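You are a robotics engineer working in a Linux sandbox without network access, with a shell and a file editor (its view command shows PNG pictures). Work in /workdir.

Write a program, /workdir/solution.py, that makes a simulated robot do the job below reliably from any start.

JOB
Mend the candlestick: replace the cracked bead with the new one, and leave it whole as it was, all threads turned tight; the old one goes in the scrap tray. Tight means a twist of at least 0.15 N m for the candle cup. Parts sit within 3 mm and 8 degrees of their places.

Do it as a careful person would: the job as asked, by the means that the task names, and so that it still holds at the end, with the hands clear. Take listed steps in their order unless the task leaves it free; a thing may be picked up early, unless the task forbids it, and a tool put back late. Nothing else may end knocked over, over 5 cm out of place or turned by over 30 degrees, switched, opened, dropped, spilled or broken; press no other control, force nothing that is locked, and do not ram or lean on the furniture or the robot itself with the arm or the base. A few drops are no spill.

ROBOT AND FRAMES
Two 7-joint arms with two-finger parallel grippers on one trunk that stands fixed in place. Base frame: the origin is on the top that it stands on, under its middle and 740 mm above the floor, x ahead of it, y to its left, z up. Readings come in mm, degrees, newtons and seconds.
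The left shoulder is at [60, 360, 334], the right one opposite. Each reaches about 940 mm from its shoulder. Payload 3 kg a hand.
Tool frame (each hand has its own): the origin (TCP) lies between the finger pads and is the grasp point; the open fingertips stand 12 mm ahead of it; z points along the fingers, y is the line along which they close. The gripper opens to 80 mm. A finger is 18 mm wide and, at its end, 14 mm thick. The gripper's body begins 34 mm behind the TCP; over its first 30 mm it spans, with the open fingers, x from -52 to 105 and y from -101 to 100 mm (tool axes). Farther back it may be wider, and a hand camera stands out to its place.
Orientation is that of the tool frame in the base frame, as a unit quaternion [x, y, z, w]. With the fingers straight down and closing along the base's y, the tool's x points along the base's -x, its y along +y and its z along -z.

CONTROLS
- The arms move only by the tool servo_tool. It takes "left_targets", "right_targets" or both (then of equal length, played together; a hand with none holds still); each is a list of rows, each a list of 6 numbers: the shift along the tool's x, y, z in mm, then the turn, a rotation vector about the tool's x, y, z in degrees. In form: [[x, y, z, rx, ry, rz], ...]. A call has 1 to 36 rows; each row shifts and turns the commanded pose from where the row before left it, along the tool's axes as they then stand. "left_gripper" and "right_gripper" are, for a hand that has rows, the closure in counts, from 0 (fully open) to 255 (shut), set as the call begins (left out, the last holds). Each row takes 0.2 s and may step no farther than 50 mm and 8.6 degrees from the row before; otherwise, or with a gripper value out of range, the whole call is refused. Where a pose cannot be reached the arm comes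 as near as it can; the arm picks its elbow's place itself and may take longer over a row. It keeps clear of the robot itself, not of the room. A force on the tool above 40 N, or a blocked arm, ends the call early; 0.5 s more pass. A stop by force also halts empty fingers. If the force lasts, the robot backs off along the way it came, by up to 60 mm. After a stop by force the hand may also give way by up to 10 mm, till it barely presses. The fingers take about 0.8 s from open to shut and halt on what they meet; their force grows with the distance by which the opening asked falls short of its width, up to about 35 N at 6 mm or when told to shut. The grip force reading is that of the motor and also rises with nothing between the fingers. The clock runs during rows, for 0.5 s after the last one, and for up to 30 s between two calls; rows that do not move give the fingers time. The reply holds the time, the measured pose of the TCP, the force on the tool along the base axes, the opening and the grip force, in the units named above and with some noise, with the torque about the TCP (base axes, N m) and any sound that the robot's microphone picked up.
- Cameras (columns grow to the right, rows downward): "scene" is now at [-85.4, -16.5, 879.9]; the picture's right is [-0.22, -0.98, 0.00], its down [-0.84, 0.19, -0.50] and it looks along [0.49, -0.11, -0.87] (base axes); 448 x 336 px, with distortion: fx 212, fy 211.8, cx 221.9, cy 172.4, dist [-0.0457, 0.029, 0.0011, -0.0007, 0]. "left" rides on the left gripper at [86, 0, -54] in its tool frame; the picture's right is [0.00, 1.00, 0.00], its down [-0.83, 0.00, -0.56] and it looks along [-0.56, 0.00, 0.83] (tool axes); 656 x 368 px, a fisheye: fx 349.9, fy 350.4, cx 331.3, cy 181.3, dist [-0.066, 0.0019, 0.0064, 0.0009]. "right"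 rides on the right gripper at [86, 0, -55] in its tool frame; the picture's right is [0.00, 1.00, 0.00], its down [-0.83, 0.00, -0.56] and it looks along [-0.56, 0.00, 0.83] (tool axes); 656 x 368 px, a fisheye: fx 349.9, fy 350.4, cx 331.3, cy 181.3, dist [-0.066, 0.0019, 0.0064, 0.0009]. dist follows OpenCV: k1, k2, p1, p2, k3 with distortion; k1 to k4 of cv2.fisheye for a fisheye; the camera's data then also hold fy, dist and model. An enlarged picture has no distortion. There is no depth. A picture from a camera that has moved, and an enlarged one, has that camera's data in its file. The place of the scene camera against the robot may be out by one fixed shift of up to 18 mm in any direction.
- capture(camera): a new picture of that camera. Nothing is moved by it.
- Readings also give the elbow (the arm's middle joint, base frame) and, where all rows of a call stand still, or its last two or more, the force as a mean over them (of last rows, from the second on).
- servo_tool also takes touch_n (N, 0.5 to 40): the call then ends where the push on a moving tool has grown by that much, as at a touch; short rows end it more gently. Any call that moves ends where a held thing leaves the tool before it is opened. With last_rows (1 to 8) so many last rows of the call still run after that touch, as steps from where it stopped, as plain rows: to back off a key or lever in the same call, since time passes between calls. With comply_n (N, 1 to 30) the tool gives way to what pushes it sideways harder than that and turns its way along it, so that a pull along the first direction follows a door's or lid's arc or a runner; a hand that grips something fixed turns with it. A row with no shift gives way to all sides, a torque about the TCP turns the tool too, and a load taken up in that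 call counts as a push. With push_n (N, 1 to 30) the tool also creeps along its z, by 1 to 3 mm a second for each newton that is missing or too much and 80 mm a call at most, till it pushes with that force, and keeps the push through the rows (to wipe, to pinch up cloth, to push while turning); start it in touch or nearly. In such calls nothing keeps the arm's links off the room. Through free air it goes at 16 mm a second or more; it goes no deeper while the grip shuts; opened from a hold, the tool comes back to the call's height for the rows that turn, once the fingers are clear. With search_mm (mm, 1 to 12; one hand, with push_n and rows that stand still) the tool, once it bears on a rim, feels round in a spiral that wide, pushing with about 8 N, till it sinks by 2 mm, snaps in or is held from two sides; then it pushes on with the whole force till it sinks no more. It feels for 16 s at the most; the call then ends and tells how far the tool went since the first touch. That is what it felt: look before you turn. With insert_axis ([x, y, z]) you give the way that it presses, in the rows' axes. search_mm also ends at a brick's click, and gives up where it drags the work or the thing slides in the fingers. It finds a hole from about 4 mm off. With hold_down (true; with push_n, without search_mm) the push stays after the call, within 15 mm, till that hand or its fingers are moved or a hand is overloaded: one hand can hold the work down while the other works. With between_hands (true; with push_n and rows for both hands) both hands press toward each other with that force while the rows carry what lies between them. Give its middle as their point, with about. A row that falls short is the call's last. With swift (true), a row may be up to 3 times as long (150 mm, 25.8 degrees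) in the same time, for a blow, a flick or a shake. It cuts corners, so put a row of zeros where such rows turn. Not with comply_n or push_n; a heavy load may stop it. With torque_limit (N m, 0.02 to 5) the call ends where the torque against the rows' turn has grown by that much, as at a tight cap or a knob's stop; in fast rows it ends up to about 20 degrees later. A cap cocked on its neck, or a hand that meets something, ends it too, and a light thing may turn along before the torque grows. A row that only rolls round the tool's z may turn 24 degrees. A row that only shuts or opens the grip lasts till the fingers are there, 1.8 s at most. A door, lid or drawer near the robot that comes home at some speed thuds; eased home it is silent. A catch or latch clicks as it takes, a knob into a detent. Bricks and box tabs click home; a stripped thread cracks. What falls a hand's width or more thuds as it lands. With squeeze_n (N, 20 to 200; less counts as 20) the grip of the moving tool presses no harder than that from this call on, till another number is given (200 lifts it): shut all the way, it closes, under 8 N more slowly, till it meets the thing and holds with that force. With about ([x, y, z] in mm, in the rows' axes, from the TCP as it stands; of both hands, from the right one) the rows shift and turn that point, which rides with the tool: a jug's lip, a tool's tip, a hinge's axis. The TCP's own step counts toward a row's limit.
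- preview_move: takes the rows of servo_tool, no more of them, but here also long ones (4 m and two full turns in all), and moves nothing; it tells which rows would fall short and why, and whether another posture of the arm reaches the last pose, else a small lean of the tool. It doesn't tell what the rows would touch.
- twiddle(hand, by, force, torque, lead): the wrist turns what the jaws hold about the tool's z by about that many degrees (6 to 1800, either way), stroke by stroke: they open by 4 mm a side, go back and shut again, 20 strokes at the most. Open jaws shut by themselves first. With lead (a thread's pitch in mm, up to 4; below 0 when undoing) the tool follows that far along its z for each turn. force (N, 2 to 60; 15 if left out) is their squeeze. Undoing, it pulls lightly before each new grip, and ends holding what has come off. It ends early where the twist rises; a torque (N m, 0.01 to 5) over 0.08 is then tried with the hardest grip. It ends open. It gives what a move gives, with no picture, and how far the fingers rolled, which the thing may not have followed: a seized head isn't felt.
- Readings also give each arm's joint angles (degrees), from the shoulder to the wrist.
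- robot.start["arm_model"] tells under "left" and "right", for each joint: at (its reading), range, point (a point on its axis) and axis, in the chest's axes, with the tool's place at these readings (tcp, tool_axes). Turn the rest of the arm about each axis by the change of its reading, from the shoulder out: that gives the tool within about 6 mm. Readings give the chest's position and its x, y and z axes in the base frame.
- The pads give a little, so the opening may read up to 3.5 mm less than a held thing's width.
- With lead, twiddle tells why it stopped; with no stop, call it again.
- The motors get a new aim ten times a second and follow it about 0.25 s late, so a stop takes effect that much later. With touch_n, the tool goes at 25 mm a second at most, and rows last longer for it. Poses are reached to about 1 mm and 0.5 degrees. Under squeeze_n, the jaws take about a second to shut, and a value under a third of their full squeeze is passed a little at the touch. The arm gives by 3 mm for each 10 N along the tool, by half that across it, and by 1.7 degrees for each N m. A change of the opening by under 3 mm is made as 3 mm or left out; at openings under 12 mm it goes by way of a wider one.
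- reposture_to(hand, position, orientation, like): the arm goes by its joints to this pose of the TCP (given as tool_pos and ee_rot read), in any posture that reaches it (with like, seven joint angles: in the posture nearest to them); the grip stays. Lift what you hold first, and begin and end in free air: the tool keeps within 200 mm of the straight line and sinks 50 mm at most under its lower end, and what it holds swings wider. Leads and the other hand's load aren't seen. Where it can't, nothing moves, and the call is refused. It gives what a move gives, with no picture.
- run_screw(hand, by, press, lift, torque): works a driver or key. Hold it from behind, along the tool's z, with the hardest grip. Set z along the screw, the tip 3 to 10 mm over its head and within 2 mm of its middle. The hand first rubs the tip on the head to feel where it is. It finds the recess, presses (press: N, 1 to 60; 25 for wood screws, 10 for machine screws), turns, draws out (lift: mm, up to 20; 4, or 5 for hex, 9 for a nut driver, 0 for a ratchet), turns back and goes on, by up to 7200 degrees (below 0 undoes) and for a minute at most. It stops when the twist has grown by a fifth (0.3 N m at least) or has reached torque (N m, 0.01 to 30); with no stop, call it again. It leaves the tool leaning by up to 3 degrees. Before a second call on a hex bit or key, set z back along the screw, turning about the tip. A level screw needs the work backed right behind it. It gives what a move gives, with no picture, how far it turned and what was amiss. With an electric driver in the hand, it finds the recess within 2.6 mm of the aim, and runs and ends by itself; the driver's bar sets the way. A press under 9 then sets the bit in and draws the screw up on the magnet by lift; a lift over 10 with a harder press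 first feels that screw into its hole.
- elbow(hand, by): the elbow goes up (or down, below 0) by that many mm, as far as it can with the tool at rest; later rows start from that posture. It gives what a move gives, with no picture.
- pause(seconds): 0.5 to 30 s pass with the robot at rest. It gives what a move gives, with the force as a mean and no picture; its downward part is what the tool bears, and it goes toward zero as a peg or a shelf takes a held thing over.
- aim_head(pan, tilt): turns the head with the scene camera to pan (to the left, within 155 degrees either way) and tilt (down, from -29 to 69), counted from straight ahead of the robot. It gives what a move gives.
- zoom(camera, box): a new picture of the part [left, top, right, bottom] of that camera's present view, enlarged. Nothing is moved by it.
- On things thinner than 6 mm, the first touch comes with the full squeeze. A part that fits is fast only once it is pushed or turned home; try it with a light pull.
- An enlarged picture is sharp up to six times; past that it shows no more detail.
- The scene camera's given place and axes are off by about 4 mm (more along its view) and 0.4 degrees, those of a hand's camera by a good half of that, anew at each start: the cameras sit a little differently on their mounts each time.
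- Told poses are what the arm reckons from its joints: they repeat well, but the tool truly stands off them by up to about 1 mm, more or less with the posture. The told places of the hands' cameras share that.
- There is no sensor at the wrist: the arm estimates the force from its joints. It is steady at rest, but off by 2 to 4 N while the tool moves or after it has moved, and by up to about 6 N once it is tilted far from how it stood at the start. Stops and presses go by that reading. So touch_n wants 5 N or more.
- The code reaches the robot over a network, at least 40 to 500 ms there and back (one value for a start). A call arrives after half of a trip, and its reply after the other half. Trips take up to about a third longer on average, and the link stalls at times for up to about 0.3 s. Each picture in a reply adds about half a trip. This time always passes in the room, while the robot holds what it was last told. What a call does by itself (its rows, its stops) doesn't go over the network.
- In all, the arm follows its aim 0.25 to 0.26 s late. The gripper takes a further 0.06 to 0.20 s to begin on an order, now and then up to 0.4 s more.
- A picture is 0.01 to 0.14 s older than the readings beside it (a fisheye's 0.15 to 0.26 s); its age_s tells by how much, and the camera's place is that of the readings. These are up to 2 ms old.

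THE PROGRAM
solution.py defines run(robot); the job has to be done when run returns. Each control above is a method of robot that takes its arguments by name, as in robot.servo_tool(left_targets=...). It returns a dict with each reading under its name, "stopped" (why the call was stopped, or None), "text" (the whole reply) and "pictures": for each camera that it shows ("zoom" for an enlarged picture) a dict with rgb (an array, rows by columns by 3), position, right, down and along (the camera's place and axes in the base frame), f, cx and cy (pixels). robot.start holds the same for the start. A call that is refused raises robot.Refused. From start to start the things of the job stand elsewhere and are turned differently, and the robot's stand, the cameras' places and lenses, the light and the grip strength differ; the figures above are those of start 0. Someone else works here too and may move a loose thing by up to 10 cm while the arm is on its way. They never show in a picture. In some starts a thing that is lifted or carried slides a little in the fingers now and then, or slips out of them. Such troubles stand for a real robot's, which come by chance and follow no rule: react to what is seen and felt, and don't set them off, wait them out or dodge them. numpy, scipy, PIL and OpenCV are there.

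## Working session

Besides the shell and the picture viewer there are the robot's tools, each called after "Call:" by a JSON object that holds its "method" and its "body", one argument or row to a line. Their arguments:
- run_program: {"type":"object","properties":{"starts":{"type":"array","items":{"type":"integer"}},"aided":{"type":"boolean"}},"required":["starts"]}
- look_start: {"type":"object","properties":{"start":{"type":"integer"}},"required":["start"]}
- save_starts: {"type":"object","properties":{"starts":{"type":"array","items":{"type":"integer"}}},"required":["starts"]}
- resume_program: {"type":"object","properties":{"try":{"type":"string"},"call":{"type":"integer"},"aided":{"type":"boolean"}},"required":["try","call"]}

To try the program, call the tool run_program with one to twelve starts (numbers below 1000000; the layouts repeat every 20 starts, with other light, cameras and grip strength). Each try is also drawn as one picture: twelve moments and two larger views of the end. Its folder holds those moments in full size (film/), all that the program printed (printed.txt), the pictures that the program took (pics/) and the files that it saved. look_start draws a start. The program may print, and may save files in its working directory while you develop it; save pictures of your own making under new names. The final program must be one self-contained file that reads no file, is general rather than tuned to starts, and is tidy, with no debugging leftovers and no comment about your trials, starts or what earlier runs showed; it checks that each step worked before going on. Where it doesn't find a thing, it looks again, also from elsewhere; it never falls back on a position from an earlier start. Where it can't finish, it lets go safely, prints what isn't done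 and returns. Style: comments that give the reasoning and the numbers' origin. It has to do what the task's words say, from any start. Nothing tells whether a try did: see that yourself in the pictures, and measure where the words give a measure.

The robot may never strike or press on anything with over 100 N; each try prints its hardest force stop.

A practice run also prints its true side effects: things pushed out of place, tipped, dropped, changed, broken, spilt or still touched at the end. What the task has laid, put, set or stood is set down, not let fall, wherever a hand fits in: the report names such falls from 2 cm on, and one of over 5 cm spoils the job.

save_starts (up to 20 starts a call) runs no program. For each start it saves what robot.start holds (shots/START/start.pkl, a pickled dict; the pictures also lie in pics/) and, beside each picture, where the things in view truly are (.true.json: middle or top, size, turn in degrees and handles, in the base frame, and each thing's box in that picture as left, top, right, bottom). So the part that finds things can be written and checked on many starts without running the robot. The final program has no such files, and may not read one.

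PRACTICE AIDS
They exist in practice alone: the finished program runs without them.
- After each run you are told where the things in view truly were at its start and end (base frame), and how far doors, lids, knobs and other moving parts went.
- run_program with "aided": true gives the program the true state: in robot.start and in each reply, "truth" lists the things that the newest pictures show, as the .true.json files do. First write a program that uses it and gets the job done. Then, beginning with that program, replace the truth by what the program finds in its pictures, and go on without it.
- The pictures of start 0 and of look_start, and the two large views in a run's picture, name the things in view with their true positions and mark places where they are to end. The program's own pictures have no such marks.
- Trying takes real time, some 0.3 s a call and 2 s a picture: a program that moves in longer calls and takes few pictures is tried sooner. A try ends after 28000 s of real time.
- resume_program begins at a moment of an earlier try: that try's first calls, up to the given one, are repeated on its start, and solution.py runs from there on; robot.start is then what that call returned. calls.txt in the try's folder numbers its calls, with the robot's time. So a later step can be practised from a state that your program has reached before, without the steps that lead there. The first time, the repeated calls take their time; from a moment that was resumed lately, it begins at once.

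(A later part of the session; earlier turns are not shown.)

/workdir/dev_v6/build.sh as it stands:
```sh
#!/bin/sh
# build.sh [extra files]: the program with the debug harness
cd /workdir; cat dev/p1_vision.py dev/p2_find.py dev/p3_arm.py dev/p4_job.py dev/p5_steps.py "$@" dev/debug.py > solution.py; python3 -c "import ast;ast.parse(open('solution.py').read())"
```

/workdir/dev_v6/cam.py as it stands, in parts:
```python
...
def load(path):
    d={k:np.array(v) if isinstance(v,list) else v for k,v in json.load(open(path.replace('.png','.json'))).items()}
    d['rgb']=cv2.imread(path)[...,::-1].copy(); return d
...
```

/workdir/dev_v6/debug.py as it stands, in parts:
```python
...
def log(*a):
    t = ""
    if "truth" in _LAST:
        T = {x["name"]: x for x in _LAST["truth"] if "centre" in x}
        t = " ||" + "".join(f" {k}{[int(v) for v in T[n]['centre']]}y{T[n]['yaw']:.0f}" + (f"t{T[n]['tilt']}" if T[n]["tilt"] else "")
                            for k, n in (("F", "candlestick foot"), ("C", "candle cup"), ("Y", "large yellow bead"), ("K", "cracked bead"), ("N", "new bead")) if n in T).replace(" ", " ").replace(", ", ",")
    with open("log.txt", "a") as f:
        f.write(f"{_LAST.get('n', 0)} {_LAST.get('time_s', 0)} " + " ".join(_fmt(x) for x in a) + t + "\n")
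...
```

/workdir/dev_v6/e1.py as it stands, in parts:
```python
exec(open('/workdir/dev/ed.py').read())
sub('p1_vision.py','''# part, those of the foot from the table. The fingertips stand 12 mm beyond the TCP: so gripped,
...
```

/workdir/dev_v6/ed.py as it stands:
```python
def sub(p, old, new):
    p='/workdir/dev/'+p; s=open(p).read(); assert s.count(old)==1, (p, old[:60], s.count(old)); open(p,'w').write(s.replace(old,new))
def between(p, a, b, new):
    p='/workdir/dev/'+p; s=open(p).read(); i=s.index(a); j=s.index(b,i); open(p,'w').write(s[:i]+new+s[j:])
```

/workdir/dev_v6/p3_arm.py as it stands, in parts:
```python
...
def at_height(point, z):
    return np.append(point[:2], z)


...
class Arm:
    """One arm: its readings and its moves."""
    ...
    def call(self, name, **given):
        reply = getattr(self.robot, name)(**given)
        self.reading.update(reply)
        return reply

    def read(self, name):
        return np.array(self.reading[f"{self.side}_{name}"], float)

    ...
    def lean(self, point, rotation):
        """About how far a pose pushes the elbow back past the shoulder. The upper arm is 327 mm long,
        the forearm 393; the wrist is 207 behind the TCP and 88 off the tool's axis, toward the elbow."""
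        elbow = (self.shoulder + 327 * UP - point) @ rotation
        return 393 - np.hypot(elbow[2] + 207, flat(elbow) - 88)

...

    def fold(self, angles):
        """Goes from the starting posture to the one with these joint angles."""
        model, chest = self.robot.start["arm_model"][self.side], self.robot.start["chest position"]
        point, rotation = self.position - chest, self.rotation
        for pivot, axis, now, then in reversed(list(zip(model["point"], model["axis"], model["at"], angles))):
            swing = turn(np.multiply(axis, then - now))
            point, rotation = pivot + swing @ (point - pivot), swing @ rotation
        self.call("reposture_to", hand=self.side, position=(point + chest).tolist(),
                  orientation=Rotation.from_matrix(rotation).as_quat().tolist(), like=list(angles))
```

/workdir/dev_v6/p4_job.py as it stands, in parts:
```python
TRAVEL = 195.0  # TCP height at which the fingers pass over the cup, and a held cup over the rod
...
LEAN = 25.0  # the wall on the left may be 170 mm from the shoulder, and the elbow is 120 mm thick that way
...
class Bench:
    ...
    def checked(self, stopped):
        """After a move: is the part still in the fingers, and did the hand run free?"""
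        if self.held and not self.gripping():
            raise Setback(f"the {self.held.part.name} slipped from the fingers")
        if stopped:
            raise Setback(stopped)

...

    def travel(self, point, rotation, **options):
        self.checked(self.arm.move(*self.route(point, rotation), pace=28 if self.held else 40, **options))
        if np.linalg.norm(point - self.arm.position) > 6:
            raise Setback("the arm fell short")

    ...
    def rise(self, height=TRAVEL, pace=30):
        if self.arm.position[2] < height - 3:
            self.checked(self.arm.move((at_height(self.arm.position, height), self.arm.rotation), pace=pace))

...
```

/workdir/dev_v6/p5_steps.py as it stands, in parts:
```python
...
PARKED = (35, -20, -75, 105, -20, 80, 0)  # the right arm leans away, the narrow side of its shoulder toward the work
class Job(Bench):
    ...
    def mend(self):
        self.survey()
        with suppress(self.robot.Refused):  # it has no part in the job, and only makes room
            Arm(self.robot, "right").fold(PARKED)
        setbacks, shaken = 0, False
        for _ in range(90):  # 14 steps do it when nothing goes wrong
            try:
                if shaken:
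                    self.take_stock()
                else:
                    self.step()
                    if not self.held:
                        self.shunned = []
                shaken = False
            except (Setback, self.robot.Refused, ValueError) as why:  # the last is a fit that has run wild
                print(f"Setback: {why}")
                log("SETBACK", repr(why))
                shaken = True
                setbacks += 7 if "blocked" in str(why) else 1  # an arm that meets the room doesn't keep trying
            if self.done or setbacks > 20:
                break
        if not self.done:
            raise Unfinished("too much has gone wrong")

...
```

```bash
cd /workdir; sed 's/||.*//' runs/023_start125/log.txt | grep -v " step \| stroke \| clasp " | cut -c1-260 | tail -32; echo; grep " plan " runs/023_start125/log.txt | sed 's/||.*//' | cut -c1-200| head -30; echo; grep -n -B3 -A3 "!!" runs/023_start122/log.txt | sed 's/||.*//' | cut -c1-300; cat dev/t_i.py; python3 dev/t_i.py 023
```

```text
256 416.8 held cup [[0.04 0.45 11.74] [0.24 0.13] 0.61] [[0.19 0.43 11.63] [1.28 -0.14] 0.60] 
260 424.0 thread [-0.41 -0.32 155.36] 155.30 stopped in row 5 (left hand): the force on the tool changed by as much 
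266 433.1 on_rod yellow bead [0.94 0.43 120.33] 0.60 
266 433.1 pull 2.30 120.33 [0.40 -0.30 -7.00] 
269 437.1 plan [224.45 -82.78 195.00] 31.99 -180.00 -0.00 [23.80 4.70 45.10 142.30 -4.80 34.80 -176.70] 
271 439.0 on_rod cup [0.00 0.03 154.20] 0.75 
276 446.9 on_rod cup [-0.01 -0.03 154.09] 0.82 
285 463.7 on_rod cup [-0.02 0.02 153.39] 0.85 
295 482.0 on_rod cup [-0.01 0.02 152.50] 0.82 
305 500.2 on_rod cup [-0.02 0.02 151.98] 0.81 
315 518.0 on_rod cup [-0.01 0.00 151.33] 0.82 
325 536.4 on_rod cup [-0.00 0.00 150.32] 0.80 
335 554.4 on_rod cup [-0.03 0.03 149.60] 0.80 
345 570.3 on_rod cup [0.00 -0.01 149.46] 0.78 
387 624.6 eased [-1.70 -3.20 3.10] 
389 626.5 on_rod cup [-0.05 -0.07 148.79] 0.81 
389 626.5 twist 0.27 True 
390 626.5 plan [366.24 144.53 195.00] 44.35 -120.00 -0.00 [-9.50 20.50 76.40 141.30 -33.20 38.40 -102.40] 
391 630.3 !! servo_tool [stopped in row 7 (left hand): the arm was blocked (forearm on something outside); the commanded pose is now the measured one] [-66.90 30.90 111.90 153.90 -41.50 46.60 -90.70] 
391 630.3 SETBACK Setback('stopped in row 7 (left hand): the arm was blocked (forearm on something outside); the commanded pose is now the measured one') 
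394 634.6 plan [225.18 -81.72 195.00] 30.23 -165.00 -0.00 [-66.90 30.90 111.90 153.90 -41.50 46.60 -90.70] 
396 640.0 !! elbow [left hand out of reach, approached as far as the arm can: row 1] [-23.00 11.30 91.60 141.60 -17.50 39.90 -152.20] 
397 640.0 on_rod cup [-0.01 0.02 148.81] 0.74 
398 640.0 plan [366.24 144.53 195.00] 44.59 -165.00 -0.00 [-23.00 11.30 91.60 141.60 -17.50 39.90 -152.20] 
399 644.3 !! servo_tool [stopped in row 7 (left hand): the arm was blocked (forearm on something outside); the commanded pose is now the measured one] [-74.10 26.10 118.10 155.10 -34.80 43.50 -138.40] 
399 644.3 SETBACK Setback('stopped in row 7 (left hand): the arm was blocked (forearm on something outside); the commanded pose is now the measured one') 
402 648.6 plan [225.17 -81.78 195.00] 28.45 -75.00 -0.00 [-74.10 26.20 118.00 155.10 -34.90 43.50 -138.40] 
404 652.2 on_rod cup [0.03 -0.04 148.85] 1.00 
405 652.2 plan [366.24 144.53 195.00] 44.59 -75.00 -0.00 [-57.40 0.70 126.90 141.90 -0.70 38.60 -74.40] 
406 657.0 !! servo_tool [stopped in row 8 (left hand): the arm was blocked (forearm on something outside); the commanded pose is now the measured one] [-95.80 21.80 131.60 158.30 -26.30 39.80 -56.10] 
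406 657.0 SETBACK Setback('stopped in row 8 (left hand): the arm was blocked (forearm on something outside); the commanded pose is now the measured one') 
408 658.3 plan [420.00 0.00 300.00] 47.99 -75.00 -0.00 [-95.70 21.90 131.60 158.30 -26.30 39.80 -56.10] 

4 4.9 plan [207.03 -85.57 195.00] 31.72 30.00 -0.00 [19.40 9.50 3.80 110.00 -0.70 60.50 23.60] 
7 9.1 plan [223.77 -86.55 195.00] 31.99 30.00 -0.00 [42.40 -1.10 29.40 142.50 0.90 38.30 29.60] 
20 25.2 plan [224.63 -84.45 195.00] 31.99 -180.00 -0.00 [39.40 4.60 29.70 142.50 -4.40 33.70 -177.00] 
128 213.9 plan [340.00 -10.00 19.00] 46.79 60.00 -0.00 [48.10 -0.50 21.50 141.80 0.30 38.70 90.10] 
135 228.8 plan [340.03 -9.84 195.00] 48.00 60.00 -0.00 [43.20 -1.80 9.80 143.50 0.50 38.30 59.70] 
138 230.8 plan [224.50 -82.54 195.00] 31.99 60.00 -0.00 [43.10 -1.60 9.80 143.50 -0.10 37.80 60.50] 
141 234.3 plan [224.22 -82.58 118.00] 48.00 60.00 -0.00 [50.90 -0.40 18.80 141.70 -0.20 38.90 60.10] 
151 249.9 plan [320.00 -180.00 12.00] 47.99 60.00 0.01 [50.30 2.10 19.20 142.50 -1.10 35.30 61.20] 
158 265.7 plan [320.74 -180.30 195.00] 47.99 60.00 -0.00 [52.00 18.80 12.90 115.40 -6.00 46.70 64.40] 
161 267.6 plan [224.66 -82.52 195.00] 31.99 60.00 -0.00 [51.80 18.70 13.00 115.50 -5.70 46.20 64.10] 
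164 271.4 plan [224.39 -82.44 90.00] 47.99 60.00 -50.00 [52.30 -0.60 17.30 142.00 0.30 38.50 59.50] 
175 291.8 plan [356.96 140.20 195.00] 42.74 60.00 -0.00 [41.30 19.30 15.60 117.90 30.20 82.00 33.00] 
178 295.5 plan [361.27 142.30 20.00] 38.00 60.00 -35.00 [28.50 -17.40 8.70 160.30 4.30 37.00 57.00] 
185 310.4 plan [361.82 142.69 195.00] 43.63 60.00 -0.00 [27.60 -3.40 -3.40 144.30 27.50 66.40 31.00] 
188 313.1 plan [315.70 -331.67 195.00] 42.52 60.00 -0.00 [27.00 -16.90 9.50 160.20 5.00 36.20 56.40] 
191 318.3 plan [322.73 -326.35 19.94] 43.03 60.00 -0.00 [54.00 44.40 22.20 76.00 -17.30 63.20 68.50] 
200 333.7 plan [224.35 -82.69 195.00] 31.99 60.00 -0.00 [56.20 59.20 17.40 75.10 -20.10 48.40 70.10] 
203 338.9 plan [224.20 -82.36 100.00] 47.99 60.00 0.13 [42.80 -0.30 26.80 141.60 0.00 38.80 59.70] 
211 352.9 plan [224.28 -82.42 195.00] 31.99 60.00 -0.00 [44.70 13.10 23.30 142.50 -12.00 25.90 68.80] 
214 355.2 plan [319.90 -180.34 195.00] 48.00 60.00 -0.00 [42.40 -0.50 27.30 142.00 0.30 38.40 59.70] 
217 358.6 plan [319.89 -180.37 11.99] 48.00 60.00 -0.00 [42.50 20.00 22.80 115.00 -10.30 47.20 66.90] 
226 373.8 plan [224.41 -82.49 195.00] 32.00 60.00 -0.00 [48.90 40.60 14.40 113.30 -20.20 28.10 73.60] 
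229 377.9 plan [224.28 -82.48 128.00] 47.99 60.00 0.24 [42.70 -0.30 26.90 141.40 0.00 39.20 60.30] 
238 392.6 plan [224.54 -82.47 195.00] 32.00 60.00 -0.00 [43.60 10.90 24.60 143.10 -9.70 27.00 67.00] 
241 394.7 plan [340.13 -10.03 195.00] 47.99 60.00 -0.00 [42.00 -0.50 27.70 141.80 0.10 38.60 59.60] 
244 398.1 plan [339.88 -9.86 18.99] 48.00 60.00 -0.00 [33.40 -1.90 19.60 143.60 1.30 38.20 59.00] 
250 408.7 plan [224.37 -82.39 195.00] 32.00 60.00 -0.00 [38.90 24.30 10.90 141.60 -16.80 15.30 72.30] 
269 437.1 plan [224.45 -82.78 195.00] 31.99 -180.00 -0.00 [23.80 4.70 45.10 142.30 -4.80 34.80 -176.70] 
390 626.5 plan [366.24 144.53 195.00] 44.35 -120.00 -0.00 [-9.50 20.50 76.40 141.30 -33.20 38.40 -102.40] 
394 634.6 plan [225.18 -81.72 195.00] 30.23 -165.00 -0.00 [-66.90 30.90 111.90 153.90 -41.50 46.60 -90.70] 

163-375 410.0 step -77.12 0.50 0.19 [-1.80 0.50 26.60] [218.80 -34.80 159.00] 
164-376 410.8 step -82.99 0.58 0.24 [-2.30 1.40 26.10] [219.10 -34.90 159.00] 
165-377 411.5 eased [-0.60 -2.00 0.40] 
166:378 412.4 !! servo_tool [stopped in row 1 (left hand): the force on the tool passed its limit at 40 N (the readings are from after the stop); the commanded pose is now the measured one] [13.10 -4.50 56.00 151.60 7.20 31.30 -89.20] 
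167-380 413.3 on_rod cup [0.06 -0.12 148.94] 1.00 
168-380 413.3 twist 0.24 True 
169-381 413.3 plan [300.00 133.61 260.00] 45.84 -30.00 -34.00 [13.10 -4.50 56.00 151.60 7.20 31.20 -89.20] 
170:383 418.1 !! elbow [left hand out of reach, approached as far as the arm can: row 1] [19.20 -15.10 30.70 142.80 -6.90 81.10 -23.40] 
171-384 418.1 trays [[238.04 193.30 0.00] 65.99] [[341.02 -233.45 0.00] 57.95] 
172-384 418.1 sight cracked bead [240.01 190.53 19.97] [0.00 0.00 1.00] 0.84 [0.84] 
173-385 418.1 plan [218.60 -32.69 195.00] 32.00 -30.00 -0.00 [19.20 -15.10 30.70 142.80 -6.90 81.10 -23.40] 
import glob,re,sys,numpy as np
for f in sorted(sum([glob.glob(f'/workdir/runs/{p}_*/log.txt') for p in sys.argv[1:]],[])):
    F=[];S=[];first=[];prev='';tw=[];yaw=[]
    for l in open(f):
        a=l.split('||')[0]; w=a.split()
        if w[2]=='step':
            v=np.array(re.findall(r'-?\d+\.\d+',a),float); F.append(v[4:7]); tw.append(v[2])
            m=re.search(r'F\[[^\]]*\]y(-?\d+)',l); yaw.append(int(m.group(1)) if m else np.nan)
            if prev!='step': first.append(round(v[6]))
        if w[2]=='stroke': S.append(np.array(re.findall(r'-?\d+\.\d+',a.split('[')[1]),float)[:3])
        prev=w[2]
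    if F:
        F=np.array(F);S=np.array(S); n=np.linalg.norm(F,axis=1)
        print(f.split('/')[-2],'steps',len(F),'z %.0f sd %.1f max|F| %.0f lat %.0f'%(F[:,2].mean(),F[:,2].std(),n.max(),np.linalg.norm(F[:,:2],axis=1).mean()),'first',first,'firm %.0f'%S[0,2],'strokes z',np.percentile(S[1:,2],[0,50,100]).round(),'last6 %.2f'%np.mean(tw[-6:]),'footyaw',yaw[-1]-yaw[-8] if len(yaw)>8 else '')
023_start120 steps 28 z 26 sd 3.6 max|F| 30 lat 2 first [15] firm 15 strokes z [ 1. 10. 15.] last6 0.46 footyaw -2
023_start121 steps 26 z 27 sd 2.0 max|F| 30 lat 3 first [22] firm 17 strokes z [ 4. 14. 22.] last6 0.39 footyaw -2
023_start122 steps 29 z 26 sd 2.4 max|F| 31 lat 5 first [21] firm 17 strokes z [ 3. 14. 17.] last6 0.41 footyaw -12
023_start123 steps 18 z 25 sd 2.2 max|F| 29 lat 4 first [21] firm 18 strokes z [ 4. 14. 18.] last6 0.28 footyaw -1
023_start124 steps 23 z 25 sd 2.8 max|F| 30 lat 3 first [17] firm 17 strokes z [ 5. 13. 17.] last6 0.36 footyaw -1
023_start125 steps 36 z 27 sd 2.5 max|F| 32 lat 3 first [16] firm 13 strokes z [ 2. 14. 17.] last6 0.37 footyaw 0
023_start126 steps 23 z 26 sd 2.3 max|F| 33 lat 5 first [31] firm 17 strokes z [ 4. 15. 17.] last6 0.34 footyaw -3
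023_start127 steps 52 z 26 sd 3.0 max|F| 31 lat 3 first [16, 17] firm 17 strokes z [ 4. 13. 17.] last6 0.25 footyaw 0
023_start128 steps 28 z 26 sd 2.7 max|F| 29 lat 3 first [17] firm 18 strokes z [ 4. 13. 16.] last6 0.30 footyaw 0
023_start129 steps 34 z 26 sd 2.4 max|F| 30 lat 3 first [20] firm 19 strokes z [ 6. 13. 19.] last6 0.29 footyaw -3
023_start130 steps 50 z 26 sd 2.7 max|F| 31 lat 4 first [18, 19] firm 15 strokes z [ 4. 14. 17.] last6 0.21 footyaw -1
023_start131 steps 37 z 26 sd 2.8 max|F| 29 lat 2 first [13] firm 15 strokes z [ 2. 11. 15.] last6 0.35 footyaw 0
```

View /workdir/runs/023_start125/film.png

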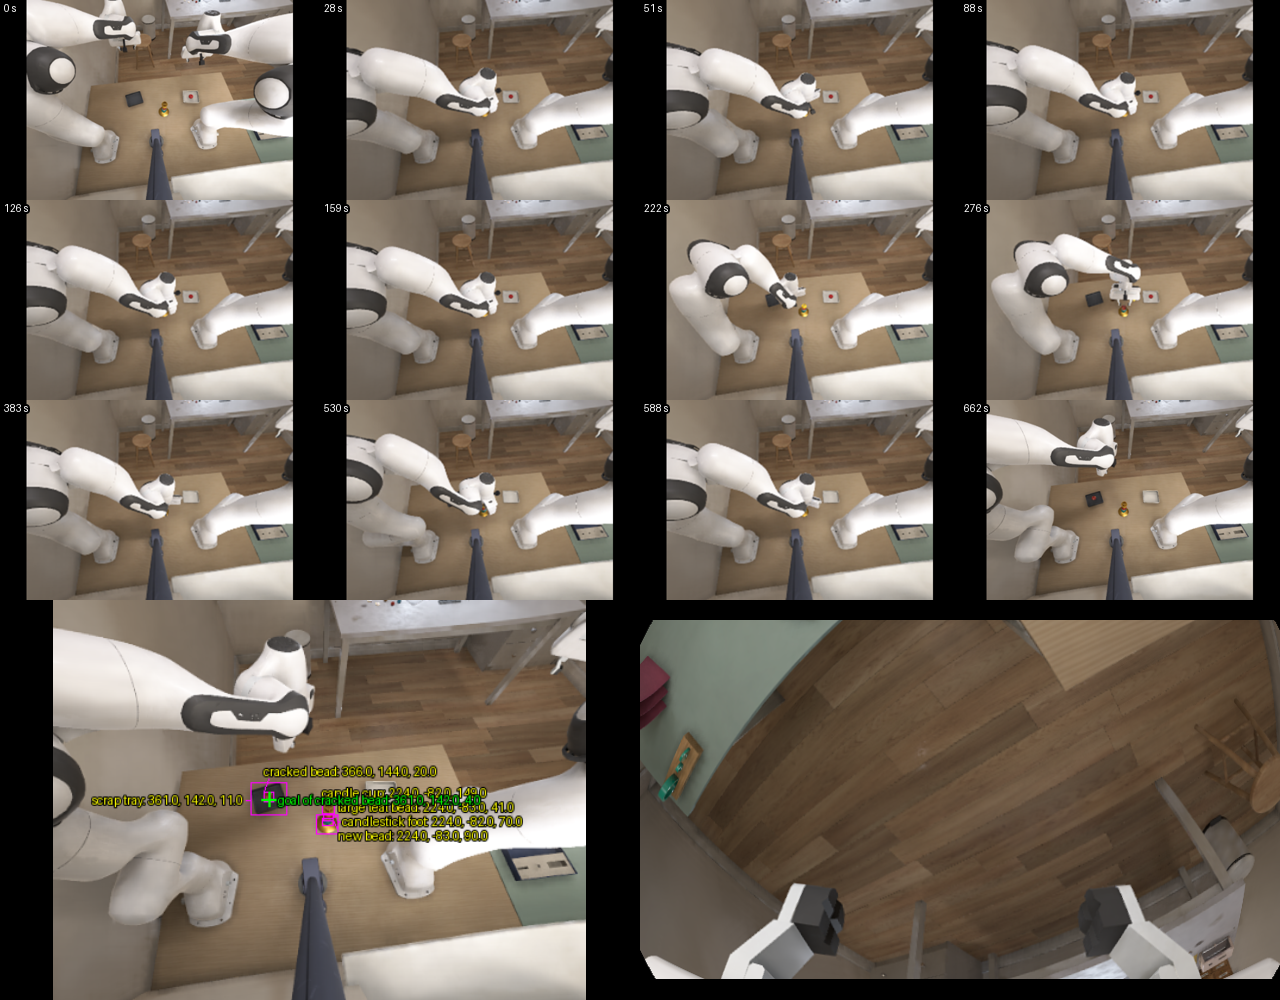

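```bash
cd /workdir
cat > dev/t_m.py <<'E'
import glob,re,sys,pickle,numpy as np
from scipy.spatial.transform import Rotation as R
S=pickle.load(open('/workdir/shots/0/start.pkl','rb')); M=S['arm_model']['left']; chest=np.array(S['chest position'])
def elbow(q):
    p=np.array(S['left_elbow'])-chest
    for i in (2,1,0):
        p=M['point'][i]+R.from_rotvec(np.multiply(M['axis'][i],q[i]-M['at'][i]),degrees=True).apply(p-M['point'][i])
    return p+chest
if __name__=='__main__':
  print(M['range'])
  for f in sorted(sum([glob.glob(f'/workdir/runs/{p}_*/log.txt') for p in sys.argv[1:]],[])):
    Q=[]
    for l in open(f):
        a=l.split('||')[0]; w=a.split()
        if w[2]=='plan': Q.append(np.array(a.split('[')[-1].split(']')[0].split(),float))
    Q=np.array(Q); E=np.array([elbow(q) for q in Q]); k=E[:,1].argmax()
    print(f.split('/')[-2],'J3 min/max',Q[:,2].min(),Q[:,2].max(),'max elbow y %.0f at plan %d/%d'%(E[k,1],k,len(Q)),Q[k,:4],'after screwing',Q[-3,:3])
E
python3 dev/t_m.py 017 020 023
```

```text
[[-164.0, 164.0], [-99.0, 99.0], [-164.0, 164.0], [6.0, 174.0], [-164.0, 164.0], [-33.0, 179.0], [-209.0, 119.0]]
017_start16 J3 min/max -27.6 34.6 max elbow y 410 at plan 14/32 [ 53.4 -19.2 -26.5 158.5] after screwing [47.7  9.7 28.9]
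017_start19 J3 min/max -22.4 39.0 max elbow y 393 at plan 15/32 [ 38.5 -20.5 -10.3 162.9] after screwing [38.9  9.4 27.5]
017_start20 J3 min/max -10.7 47.6 max elbow y 341 at plan 0/33 [  9.5  -3.    5.6 114.7] after screwing [21.3 19.9 30.9]
017_start21 J3 min/max 3.3 50.8 max elbow y 339 at plan 11/30 [ 24.5 -12.6  13.4 141.9] after screwing [13.9  6.3 50.8]
017_start22 J3 min/max 1.9 43.1 max elbow y 354 at plan 12/30 [ 31.2 -17.6  13.1 157.9] after screwing [28.2 -2.2 40.5]
017_start23 J3 min/max 1.1 50.1 max elbow y 363 at plan 13/31 [ 11.2 -18.9   1.1 159.9] after screwing [24.5 -0.8 42.9]
017_start24 J3 min/max 0.4 48.5 max elbow y 369 at plan 13/31 [ 40.2 -17.9   3.  158.6] after screwing [18.2  1.  40.7]
017_start33 J3 min/max -30.9 51.0 max elbow y 389 at plan 14/31 [ 52.4 -14.1 -27.8 142.4] after screwing [32.9 21.9 27.2]
017_start34 J3 min/max -11.8 36.2 max elbow y 362 at plan 12/31 [ 36.7 -12.5  -7.1 142.1] after screwing [39.3 10.1 12.8]
017_start35 J3 min/max -19.3 70.0 max elbow y 371 at plan 4/39 [ 67.2 -14.6 -14.7 157.3] after screwing [ 1.8 20.3 57. ]
017_start37 J3 min/max -42.3 52.9 max elbow y 413 at plan 14/31 [ 67.8 -17.  -42.2 142.5] after screwing [58.2 23.  16.7]
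017_start38 J3 min/max -26.9 52.8 max elbow y 380 at plan 14/34 [ 47.1 -15.4 -15.1 158.1] after screwing [13.5 14.6 48.8]
020_start104 J3 min/max 0.1 43.6 max elbow y 371 at plan 13/33 [ 42.6 -17.6   0.6 158.4] after screwing [19.3  1.4 40.1]
020_start105 J3 min/max -1.4 86.4 max elbow y 347 at plan 27/33 [-15.9  49.1  86.4 137.2] after screwing [21.6  6.1 47.7]
020_start106 J3 min/max 4.7 70.5 max elbow y 353 at plan 13/37 [ 26.4 -18.2  13.4 159.4] after screwing [ -5.9 -15.2  44. ]
020_start112 J3 min/max -60.1 49.4 max elbow y 387 at plan 12/31 [ 61.7 -14.9 -26.9 144. ] after screwing [44.4 20.1 29.4]
020_start40 J3 min/max -15.3 45.0 max elbow y 343 at plan 12/33 [ 44.1  -6.9 -11.7 149.4] after screwing [37.5 17.  14.8]
020_start50 J3 min/max -13.5 46.9 max elbow y 369 at plan 12/53 [ 32.1 -13.9  -8.5 144. ] after screwing [47.6 -8.5 23.4]
023_start120 J3 min/max -6.8 45.7 max elbow y 336 at plan 14/31 [ 36.2  -6.8  -1.5 149.5] after screwing [16.2 20.7 36.2]
023_start121 J3 min/max 6.0 70.7 max elbow y 342 at plan 14/31 [ 27.  -12.7  11.1 142.1] after screwing [-7.   9.1 70.7]
023_start122 J3 min/max 5.6 56.0 max elbow y 356 at plan 13/31 [ 32.1 -17.6  11.6 158. ] after screwing [13.1 -4.5 56. ]
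023_start123 J3 min/max 0.4 44.1 max elbow y 358 at plan 12/30 [ 13.3 -17.5   4.  158.2] after screwing [23.4  0.  44.1]
023_start124 J3 min/max 4.3 39.7 max elbow y 352 at plan 13/34 [ 29.1 -17.7  14.7 157.9] after screwing [21.2 -0.2 39.3]
023_start125 J3 min/max -3.4 131.6 max elbow y 455 at plan 29/34 [-66.9  30.9 111.9 153.9] after screwing [-74.1  26.2 118. ]
023_start126 J3 min/max 4.9 63.9 max elbow y 352 at plan 13/33 [ 24.8 -18.4  14.5 159.5] after screwing [  9.2 -15.5  35.8]
023_start127 J3 min/max -12.6 39.9 max elbow y 365 at plan 11/30 [ 48.7 -12.6 -12.6 142. ] after screwing [45.3  9.3 18.7]
023_start128 J3 min/max -27.2 35.4 max elbow y 398 at plan 14/31 [ 51.5 -19.2 -16.4 161.6] after screwing [37.8 13.3 30.9]
023_start129 J3 min/max -14.0 32.1 max elbow y 376 at plan 12/31 [ 49.9 -14.9 -14.  145. ] after screwing [31.1  8.2 24.7]
023_start130 J3 min/max -12.6 30.2 max elbow y 369 at plan 12/34 [ 34.6 -12.7 -11.8 142.3] after screwing [43.5 -8.8 27.9]
023_start131 J3 min/max -9.9 47.9 max elbow y 369 at plan 12/32 [ 29.2 -13.2  -9.9 142.7] after screwing [13.8 24.  42. ]
```

```bash
cd /workdir; cat > /tmp/e.py <<'E'
exec(open('/workdir/dev/ed.py').read())
sub('p3_arm.py','''    def fold(self, angles):''','''    def creep(self):
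        """The first and third joints turn about nearly the same line and share a swing as 3 to 2.
        Returns by how many degrees they have crept against each other from there."""
        return self.read("joint angles") @ [-0.4, 0, 0.6, 0, 0, 0, 0]

    def reposture(self, point, rotation, angles):
        """Goes to a pose by the joints. That only ever makes room, so the job goes on if it is refused."""
        with suppress(self.robot.Refused):
            return self.call("reposture_to", hand=self.side, position=point.tolist(), like=list(angles),
                             orientation=Rotation.from_matrix(rotation).as_quat().tolist())["stopped"]

    def fold(self, angles):''')
between('p3_arm.py','''        self.call("reposture_to", hand=self.side, position=(point + chest)''','''like=list(angles))''','''        self.reposture(point + chest, rotation, angles)
@@''')
s=open('/workdir/dev/p3_arm.py').read(); open('/workdir/dev/p3_arm.py','w').write(s[:s.index('@@')])
sub('p5_steps.py','''        with suppress(self.robot.Refused):  # it has no part in the job, and only makes room
            Arm(self.robot, "right").fold(PARKED)
''','''        Arm(self.robot, "right").fold(PARKED)
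''')
sub('p4_job.py','''    def travel(self, point, rotation, **options):
''','''    def unwind(self):
        """Stroke by stroke the arm's posture creeps, till a move toward the shoulder would swing the elbow
        out to the wall. Going by the joints undoes that; the hand may sink by 50 mm meanwhile."""
        high = at_height(self.arm.position, TRAVEL + 50)
        if abs(self.arm.creep()) > 25 and self.arm.lean(high, self.arm.rotation) < 1.5 * LEAN:
            self.rise(high[2], 20)
            log("unwind", self.arm.position, self.arm.creep(), self.arm.read("joint angles"))
            angles = self.arm.read("joint angles") + self.arm.creep() * np.array([1, 0, -1, 0, 0, 0, 0])
            self.checked(self.arm.reposture(self.arm.position, self.arm.rotation, angles))
            log("unwound", self.arm.position, self.arm.creep(), self.arm.read("joint angles"))

    def travel(self, point, rotation, **options):
        self.unwind()
''')
E
python3 /tmp/e.py; tail -22 dev/p3_arm.py; sh dev/build.sh
```

```text
        if abs(((self.read("elbow") - self.shoulder) @ turn(self.bearing(self.position) * UP))[1]) > 90:
            self.call("elbow", hand=self.side, by=200)

    def creep(self):
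        """The first and third joints turn about nearly the same line and share a swing as 3 to 2.
        Returns by how many degrees they have crept against each other from there."""
        return self.read("joint angles") @ [-0.4, 0, 0.6, 0, 0, 0, 0]

    def reposture(self, point, rotation, angles):
        """Goes to a pose by the joints. That only ever makes room, so the job goes on if it is refused."""
        with suppress(self.robot.Refused):
            return self.call("reposture_to", hand=self.side, position=point.tolist(), like=list(angles),
                             orientation=Rotation.from_matrix(rotation).as_quat().tolist())["stopped"]

    def fold(self, angles):
        """Goes from the starting posture to the one with these joint angles."""
        model, chest = self.robot.start["arm_model"][self.side], self.robot.start["chest position"]
        point, rotation = self.position - chest, self.rotation
        for pivot, axis, now, then in reversed(list(zip(model["point"], model["axis"], model["at"], angles))):
            swing = turn(np.multiply(axis, then - now))
            point, rotation = pivot + swing @ (point - pivot), swing @ rotation
        self.reposture(point + chest, rotation, angles)
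```

Call:
{"method": "run_program", "body": {
  "starts": [125,121,132,133,134,135,136,137,138,139,145,146],
  "aided": true
}}

```text
start 125: the program ran to its end; ended at 634 s after 390 calls; force stops 0; side effects: none; picture: runs/024_start125/film.png
truly, at the start (base frame, mm): candlestick foot middle [224.0, -85.0, 70.0], turned 90.0 degrees; large teal bead middle [224.0, -85.0, 41.0], turned 90.0 degrees; large cream bead middle [224.0, -85.0, 66.0], turned 90.0 degrees; new bead middle [322.0, -327.0, 20.0], turned 82.0 degrees; large yellow bead middle [224.0, -85.0, 118.0], turned 90.0 degrees; candle cup middle [224.0, -85.0, 149.0], turned 90.0 degrees; cracked bead middle [224.0, -85.0, 90.0], turned 90.0 degrees; scrap top [361.0, 142.0, 4.0], turned 102.0 degrees; spares tray middle [322.0, -327.0, 11.0], turned 82.0 degrees; scrap tray middle [361.0, 142.0, 11.0], turned 102.0 degrees
truly, at the end (base frame, mm): candlestick foot middle [228.0, -81.0, 70.0], turned 84.0 degrees; large teal bead middle [228.0, -81.0, 41.0], turned 84.0 degrees; large cream bead middle [228.0, -81.0, 66.0], turned 84.0 degrees; new bead middle [228.0, -81.0, 90.0], turned 74.0 degrees; large yellow bead middle [229.0, -81.0, 118.0], turned 67.0 degrees; candle cup middle [228.0, -81.0, 149.0], turned -17.0 degrees; cracked bead middle [367.0, 143.0, 20.0], turned 135.0 degrees; scrap top [362.0, 141.0, 4.0], turned 102.0 degrees; scrap tray middle [362.0, 141.0, 11.0], turned 102.0 degrees
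The candlestick is mended.
cpu 6.7

start 121: the program ran to its end; ended at 571 s after 412 calls; force stops 0; side effects: none; picture: runs/024_start121/film.png
truly, at the start (base frame, mm): candlestick foot middle [257.0, -63.0, 70.0], turned 81.0 degrees; large teal bead middle [257.0, -63.0, 41.0], turned 81.0 degrees; large cream bead middle [257.0, -63.0, 66.0], turned 81.0 degrees; new bead middle [301.0, -309.0, 20.0], turned 109.0 degrees; large yellow bead middle [257.0, -63.0, 118.0], turned 81.0 degrees; candle cup middle [257.0, -63.0, 149.0], turned 81.0 degrees; cracked bead middle [257.0, -63.0, 90.0], turned 81.0 degrees; scrap top [290.0, 125.0, 4.0], turned 65.0 degrees; spares tray middle [301.0, -309.0, 11.0], turned 109.0 degrees; scrap tray middle [290.0, 125.0, 11.0], turned 65.0 degrees
truly, at the end (base frame, mm): candlestick foot middle [249.0, -60.0, 70.0], turned 69.0 degrees; large teal bead middle [249.0, -60.0, 41.0], turned 68.0 degrees; large cream bead middle [249.0, -60.0, 66.0], turned 68.0 degrees; new bead middle [249.0, -59.0, 90.0], turned 103.0 degrees; large yellow bead middle [249.0, -59.0, 118.0], turned 64.0 degrees; candle cup middle [249.0, -60.0, 149.0], turned -1.0 degrees; cracked bead middle [296.0, 123.0, 20.0], turned 55.0 degrees; scrap top [290.0, 124.0, 4.0], turned 65.0 degrees; scrap tray middle [290.0, 124.0, 11.0], turned 65.0 degrees; spares tray middle [301.0, -309.0, 11.0], turned 109.0 degrees
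The candlestick is mended.
cpu 6.5

start 132: the program ran to its end; ended at 450 s after 380 calls; force stops 0; side effects: none; picture: runs/024_start132/film.png
truly, at the start (base frame, mm): candlestick foot middle [225.0, -190.0, 70.0], turned 54.0 degrees; large teal bead middle [225.0, -190.0, 41.0], turned 54.0 degrees; large cream bead middle [225.0, -190.0, 66.0], turned 54.0 degrees; new bead middle [288.0, -355.0, 20.0], turned 114.0 degrees; large yellow bead middle [225.0, -190.0, 118.0], turned 54.0 degrees; candle cup middle [225.0, -190.0, 149.0], turned 54.0 degrees; cracked bead middle [225.0, -190.0, 90.0], turned 54.0 degrees; scrap top [306.0, 132.0, 4.0], turned 96.0 degrees; spares tray middle [288.0, -355.0, 11.0], turned 114.0 degrees; scrap tray middle [306.0, 132.0, 11.0], turned 96.0 degrees
truly, at the end (base frame, mm): candlestick foot middle [217.0, -188.0, 70.0], turned 50.0 degrees; large teal bead middle [217.0, -188.0, 41.0], turned 50.0 degrees; large cream bead middle [217.0, -188.0, 66.0], turned 50.0 degrees; new bead middle [217.0, -189.0, 90.0], turned 107.0 degrees; large yellow bead middle [217.0, -188.0, 118.0], turned 32.0 degrees; candle cup middle [217.0, -188.0, 149.0], turned -23.0 degrees; cracked bead middle [311.0, 132.0, 20.0], turned 68.0 degrees; scrap top [306.0, 132.0, 4.0], turned 96.0 degrees; scrap tray middle [306.0, 132.0, 11.0], turned 96.0 degrees
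The candlestick is mended.
cpu 6.2

start 133: the program ran to its end; ended at 454 s after 405 calls; force stops 0; side effects: none; picture: runs/024_start133/film.png
truly, at the start (base frame, mm): candlestick foot middle [354.0, -145.0, 70.0], turned 76.0 degrees; large teal bead middle [354.0, -145.0, 41.0], turned 76.0 degrees; large cream bead middle [354.0, -145.0, 66.0], turned 76.0 degrees; new bead middle [351.0, -331.0, 20.0], turned 118.0 degrees; large yellow bead middle [354.0, -145.0, 118.0], turned 76.0 degrees; candle cup middle [354.0, -145.0, 149.0], turned 76.0 degrees; cracked bead middle [354.0, -145.0, 90.0], turned 76.0 degrees; scrap top [339.0, 192.0, 4.0], turned 72.0 degrees; spares tray middle [351.0, -331.0, 11.0], turned 118.0 degrees; scrap tray middle [339.0, 192.0, 11.0], turned 72.0 degrees
truly, at the end (base frame, mm): candlestick foot middle [355.0, -146.0, 70.0], turned 70.0 degrees; large teal bead middle [355.0, -146.0, 41.0], turned 70.0 degrees; large cream bead middle [355.0, -146.0, 66.0], turned 70.0 degrees; new bead middle [354.0, -145.0, 90.0], turned 118.0 degrees; large yellow bead middle [354.0, -145.0, 118.0], turned 41.0 degrees; candle cup middle [355.0, -146.0, 149.0], turned -31.0 degrees; cracked bead middle [343.0, 192.0, 20.0], turned 75.0 degrees; scrap top [339.0, 192.0, 4.0], turned 72.0 degrees; scrap tray middle [339.0, 192.0, 11.0], turned 72.0 degrees; spares tray middle [351.0, -331.0, 11.0], turned 118.0 degrees
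The candlestick is mended.
cpu 6.3

start 134: the program ran to its end; ended at 445 s after 388 calls; force stops 0; side effects: none; picture: runs/024_start134/film.png
truly, at the start (base frame, mm): candlestick foot middle [369.0, -46.0, 70.0], turned 78.0 degrees; large teal bead middle [369.0, -46.0, 41.0], turned 78.0 degrees; large cream bead middle [369.0, -46.0, 66.0], turned 78.0 degrees; new bead middle [350.0, -303.0, 20.0], turned 114.0 degrees; large yellow bead middle [369.0, -46.0, 118.0], turned 78.0 degrees; candle cup middle [369.0, -46.0, 149.0], turned 78.0 degrees; cracked bead middle [369.0, -46.0, 90.0], turned 78.0 degrees; scrap top [293.0, 166.0, 4.0], turned 71.0 degrees; spares tray middle [350.0, -303.0, 11.0], turned 114.0 degrees; scrap tray middle [293.0, 166.0, 11.0], turned 71.0 degrees
truly, at the end (base frame, mm): candlestick foot middle [372.0, -48.0, 70.0], turned 77.0 degrees; large teal bead middle [372.0, -48.0, 41.0], turned 77.0 degrees; large cream bead middle [372.0, -48.0, 66.0], turned 76.0 degrees; new bead middle [371.0, -49.0, 90.0], turned 127.0 degrees; large yellow bead middle [372.0, -49.0, 118.0], turned 77.0 degrees; candle cup middle [372.0, -48.0, 149.0], turned 30.0 degrees; cracked bead middle [299.0, 165.0, 20.0], turned 32.0 degrees; scrap top [293.0, 166.0, 4.0], turned 71.0 degrees; scrap tray middle [293.0, 166.0, 11.0], turned 71.0 degrees; spares tray middle [350.0, -303.0, 11.0], turned 114.0 degrees
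The candlestick is mended.
cpu 6.2

start 135: the program ran to its end; ended at 543 s after 421 calls; force stops 0; side effects: none; picture: runs/024_start135/film.png
truly, at the start (base frame, mm): candlestick foot middle [316.0, -81.0, 70.0], turned 149.0 degrees; large teal bead middle [316.0, -81.0, 41.0], turned 149.0 degrees; large cream bead middle [316.0, -81.0, 66.0], turned 149.0 degrees; new bead middle [333.0, -360.0, 20.0], turned 112.0 degrees; large yellow bead middle [316.0, -81.0, 118.0], turned 149.0 degrees; candle cup middle [316.0, -81.0, 149.0], turned 149.0 degrees; cracked bead middle [316.0, -81.0, 90.0], turned 149.0 degrees; scrap top [396.0, 120.0, 4.0], turned 108.0 degrees; scrap tray middle [396.0, 120.0, 11.0], turned 108.0 degrees; spares tray middle [333.0, -360.0, 11.0], turned 112.0 degrees
truly, at the end (base frame, mm): candlestick foot middle [320.0, -81.0, 70.0], turned 140.0 degrees; large teal bead middle [320.0, -81.0, 41.0], turned 140.0 degrees; large cream bead middle [320.0, -81.0, 66.0], turned 139.0 degrees; new bead middle [320.0, -80.0, 90.0], turned 111.0 degrees; large yellow bead middle [320.0, -80.0, 118.0], turned 69.0 degrees; candle cup middle [320.0, -81.0, 149.0], turned 54.0 degrees; cracked bead middle [398.0, 119.0, 20.0], turned 173.0 degrees; scrap top [396.0, 120.0, 4.0], turned 108.0 degrees; scrap tray middle [396.0, 120.0, 11.0], turned 108.0 degrees
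The candlestick is mended.
cpu 6.7

start 136: the program ran to its end; ended at 485 s after 388 calls; force stops 0; side effects: none; picture: runs/024_start136/film.png
truly, at the start (base frame, mm): candlestick foot middle [174.0, -131.0, 70.0], turned 139.0 degrees; large teal bead middle [174.0, -131.0, 41.0], turned 139.0 degrees; large cream bead middle [174.0, -131.0, 66.0], turned 139.0 degrees; new bead middle [329.0, -274.0, 20.0], turned 103.0 degrees; candle cup middle [174.0, -131.0, 149.0], turned 139.0 degrees; cracked bead middle [174.0, -131.0, 90.0], turned 139.0 degrees; scrap top [266.0, 207.0, 4.0], turned 120.0 degrees; spares tray middle [329.0, -274.0, 11.0], turned 103.0 degrees; scrap tray middle [266.0, 207.0, 11.0], turned 120.0 degrees
truly, at the end (base frame, mm): candlestick foot middle [173.0, -133.0, 70.0], turned 136.0 degrees; large teal bead middle [173.0, -133.0, 41.0], turned 136.0 degrees; large cream bead middle [172.0, -133.0, 66.0], turned 135.0 degrees; new bead middle [172.0, -132.0, 90.0], turned 88.0 degrees; large yellow bead middle [172.0, -133.0, 118.0], turned 105.0 degrees; candle cup middle [173.0, -133.0, 149.0], turned 44.0 degrees; cracked bead middle [271.0, 205.0, 20.0], turned 150.0 degrees; scrap top [266.0, 207.0, 4.0], turned 120.0 degrees; scrap tray middle [266.0, 207.0, 11.0], turned 120.0 degrees; spares tray middle [329.0, -274.0, 11.0], turned 103.0 degrees
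The candlestick is mended.
cpu 6.2

start 137: the program ran to its end; ended at 466 s after 387 calls; force stops 0; side effects: none; picture: runs/024_start137/film.png
truly, at the start (base frame, mm): candlestick foot middle [222.0, -221.0, 70.0], turned 136.0 degrees; large teal bead middle [222.0, -221.0, 41.0], turned 136.0 degrees; large cream bead middle [222.0, -221.0, 66.0], turned 136.0 degrees; new bead middle [391.0, -300.0, 20.0], turned 112.0 degrees; large yellow bead middle [222.0, -221.0, 118.0], turned 136.0 degrees; candle cup middle [222.0, -221.0, 149.0], turned 136.0 degrees; cracked bead middle [222.0, -221.0, 90.0], turned 136.0 degrees; scrap top [326.0, 195.0, 4.0], turned 119.0 degrees; spares tray middle [391.0, -300.0, 11.0], turned 112.0 degrees
truly, at the end (base frame, mm): candlestick foot middle [223.0, -226.0, 70.0], turned 137.0 degrees; large teal bead middle [223.0, -226.0, 41.0], turned 136.0 degrees; large cream bead middle [223.0, -226.0, 66.0], turned 136.0 degrees; new bead middle [223.0, -226.0, 90.0], turned 138.0 degrees; large yellow bead middle [222.0, -226.0, 118.0], turned 94.0 degrees; candle cup middle [223.0, -226.0, 149.0], turned 38.0 degrees; cracked bead middle [331.0, 195.0, 20.0], turned 156.0 degrees; scrap top [326.0, 195.0, 4.0], turned 119.0 degrees; scrap tray middle [326.0, 195.0, 11.0], turned 119.0 degrees; spares tray middle [391.0, -300.0, 11.0], turned 112.0 degrees
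The candlestick is mended.
cpu 6.5

start 138: the program ran to its end; ended at 460 s after 417 calls; force stops 0; side effects: none; picture: runs/024_start138/film.png
truly, at the start (base frame, mm): candlestick foot middle [289.0, -95.0, 70.0], turned 45.0 degrees; large teal bead middle [289.0, -95.0, 41.0], turned 45.0 degrees; large cream bead middle [289.0, -95.0, 66.0], turned 45.0 degrees; new bead middle [325.0, -324.0, 20.0], turned 116.0 degrees; large yellow bead middle [289.0, -95.0, 118.0], turned 45.0 degrees; candle cup middle [289.0, -95.0, 149.0], turned 45.0 degrees; cracked bead middle [289.0, -95.0, 90.0], turned 45.0 degrees; scrap top [374.0, 147.0, 4.0], turned 84.0 degrees; spares tray middle [325.0, -324.0, 11.0], turned 116.0 degrees; scrap tray middle [374.0, 147.0, 11.0], turned 84.0 degrees
truly, at the end (base frame, mm): candlestick foot middle [293.0, -96.0, 70.0], turned 37.0 degrees; large teal bead middle [293.0, -96.0, 41.0], turned 36.0 degrees; large cream bead middle [293.0, -96.0, 66.0], turned 36.0 degrees; new bead middle [292.0, -96.0, 90.0], turned 99.0 degrees; large yellow bead middle [292.0, -96.0, 118.0], turned 22.0 degrees; candle cup middle [293.0, -96.0, 149.0], turned -64.0 degrees; cracked bead middle [378.0, 149.0, 20.0], turned 49.0 degrees; scrap top [373.0, 147.0, 4.0], turned 84.0 degrees; scrap tray middle [373.0, 147.0, 11.0], turned 84.0 degrees; spares tray middle [325.0, -324.0, 11.0], turned 116.0 degrees
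The candlestick is mended.
cpu 6.6

start 139: the program ran to its end; ended at 447 s after 384 calls; force stops 0; side effects: none; picture: runs/024_start139/film.png
truly, at the start (base frame, mm): candlestick foot middle [254.0, -100.0, 70.0], turned 37.0 degrees; large teal bead middle [254.0, -100.0, 41.0], turned 37.0 degrees; large cream bead middle [254.0, -100.0, 66.0], turned 37.0 degrees; new bead middle [278.0, -341.0, 20.0], turned 100.0 degrees; large yellow bead middle [254.0, -100.0, 118.0], turned 37.0 degrees; candle cup middle [254.0, -100.0, 149.0], turned 37.0 degrees; cracked bead middle [254.0, -100.0, 90.0], turned 37.0 degrees; scrap top [363.0, 187.0, 4.0], turned 73.0 degrees; spares tray middle [278.0, -341.0, 11.0], turned 100.0 degrees; scrap tray middle [363.0, 187.0, 11.0], turned 73.0 degrees
truly, at the end (base frame, mm): candlestick foot middle [258.0, -99.0, 70.0], turned 35.0 degrees; large teal bead middle [258.0, -99.0, 41.0], turned 35.0 degrees; large cream bead middle [258.0, -99.0, 66.0], turned 35.0 degrees; new bead middle [257.0, -99.0, 90.0], turned 101.0 degrees; large yellow bead middle [257.0, -100.0, 118.0], turned 43.0 degrees; candle cup middle [258.0, -99.0, 149.0], turned -24.0 degrees; cracked bead middle [367.0, 188.0, 20.0], turned 38.0 degrees; scrap top [363.0, 187.0, 4.0], turned 73.0 degrees; scrap tray middle [363.0, 187.0, 11.0], turned 73.0 degrees
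The candlestick is mended.
cpu 6.4

start 145: the program ran to its end; ended at 599 s after 407 calls; force stops 0; side effects: none; picture: runs/024_start145/film.png
truly, at the start (base frame, mm): candlestick foot middle [224.0, -85.0, 70.0], turned 90.0 degrees; large teal bead middle [224.0, -85.0, 41.0], turned 90.0 degrees; large cream bead middle [224.0, -85.0, 66.0], turned 90.0 degrees; new bead middle [322.0, -327.0, 20.0], turned 82.0 degrees; large yellow bead middle [224.0, -85.0, 118.0], turned 90.0 degrees; candle cup middle [224.0, -85.0, 149.0], turned 90.0 degrees; cracked bead middle [224.0, -85.0, 90.0], turned 90.0 degrees; scrap top [361.0, 142.0, 4.0], turned 102.0 degrees; scrap tray middle [361.0, 142.0, 11.0], turned 102.0 degrees; spares tray middle [322.0, -327.0, 11.0], turned 82.0 degrees
truly, at the end (base frame, mm): candlestick foot middle [227.0, -86.0, 70.0], turned 87.0 degrees; large teal bead middle [227.0, -86.0, 41.0], turned 87.0 degrees; large cream bead middle [227.0, -86.0, 66.0], turned 86.0 degrees; new bead middle [227.0, -86.0, 90.0], turned 75.0 degrees; large yellow bead middle [227.0, -86.0, 118.0], turned 66.0 degrees; candle cup middle [227.0, -86.0, 149.0], turned -10.0 degrees; cracked bead middle [366.0, 146.0, 20.0], turned 125.0 degrees; scrap top [362.0, 142.0, 4.0], turned 102.0 degrees; scrap tray middle [362.0, 142.0, 11.0], turned 102.0 degrees
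The candlestick is mended.
cpu 6.6

start 146: the program ran to its end; ended at 495 s after 413 calls; force stops 1, the hardest at 40 N; side effects: none; picture: runs/024_start146/film.png
truly, at the start (base frame, mm): candlestick foot middle [209.0, -52.0, 70.0], turned 115.0 degrees; large teal bead middle [209.0, -52.0, 41.0], turned 115.0 degrees; new bead middle [237.0, -235.0, 20.0], turned 108.0 degrees; candle cup middle [209.0, -52.0, 149.0], turned 115.0 degrees; cracked bead middle [209.0, -52.0, 90.0], turned 115.0 degrees; scrap top [230.0, 224.0, 4.0], turned 58.0 degrees
truly, at the end (base frame, mm): candlestick foot middle [207.0, -56.0, 70.0], turned 106.0 degrees; large teal bead middle [207.0, -56.0, 41.0], turned 105.0 degrees; large cream bead middle [207.0, -56.0, 66.0], turned 105.0 degrees; new bead middle [206.0, -56.0, 90.0], turned 99.0 degrees; large yellow bead middle [207.0, -56.0, 118.0], turned 105.0 degrees; candle cup middle [207.0, -56.0, 149.0], turned 45.0 degrees; cracked bead middle [231.0, 223.0, 20.0], turned 73.0 degrees; scrap top [230.0, 224.0, 4.0], turned 58.0 degrees; scrap tray middle [230.0, 224.0, 11.0], turned 58.0 degrees; spares tray middle [237.0, -235.0, 11.0], turned 108.0 degrees
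The candlestick is mended.
cpu 7.1
```

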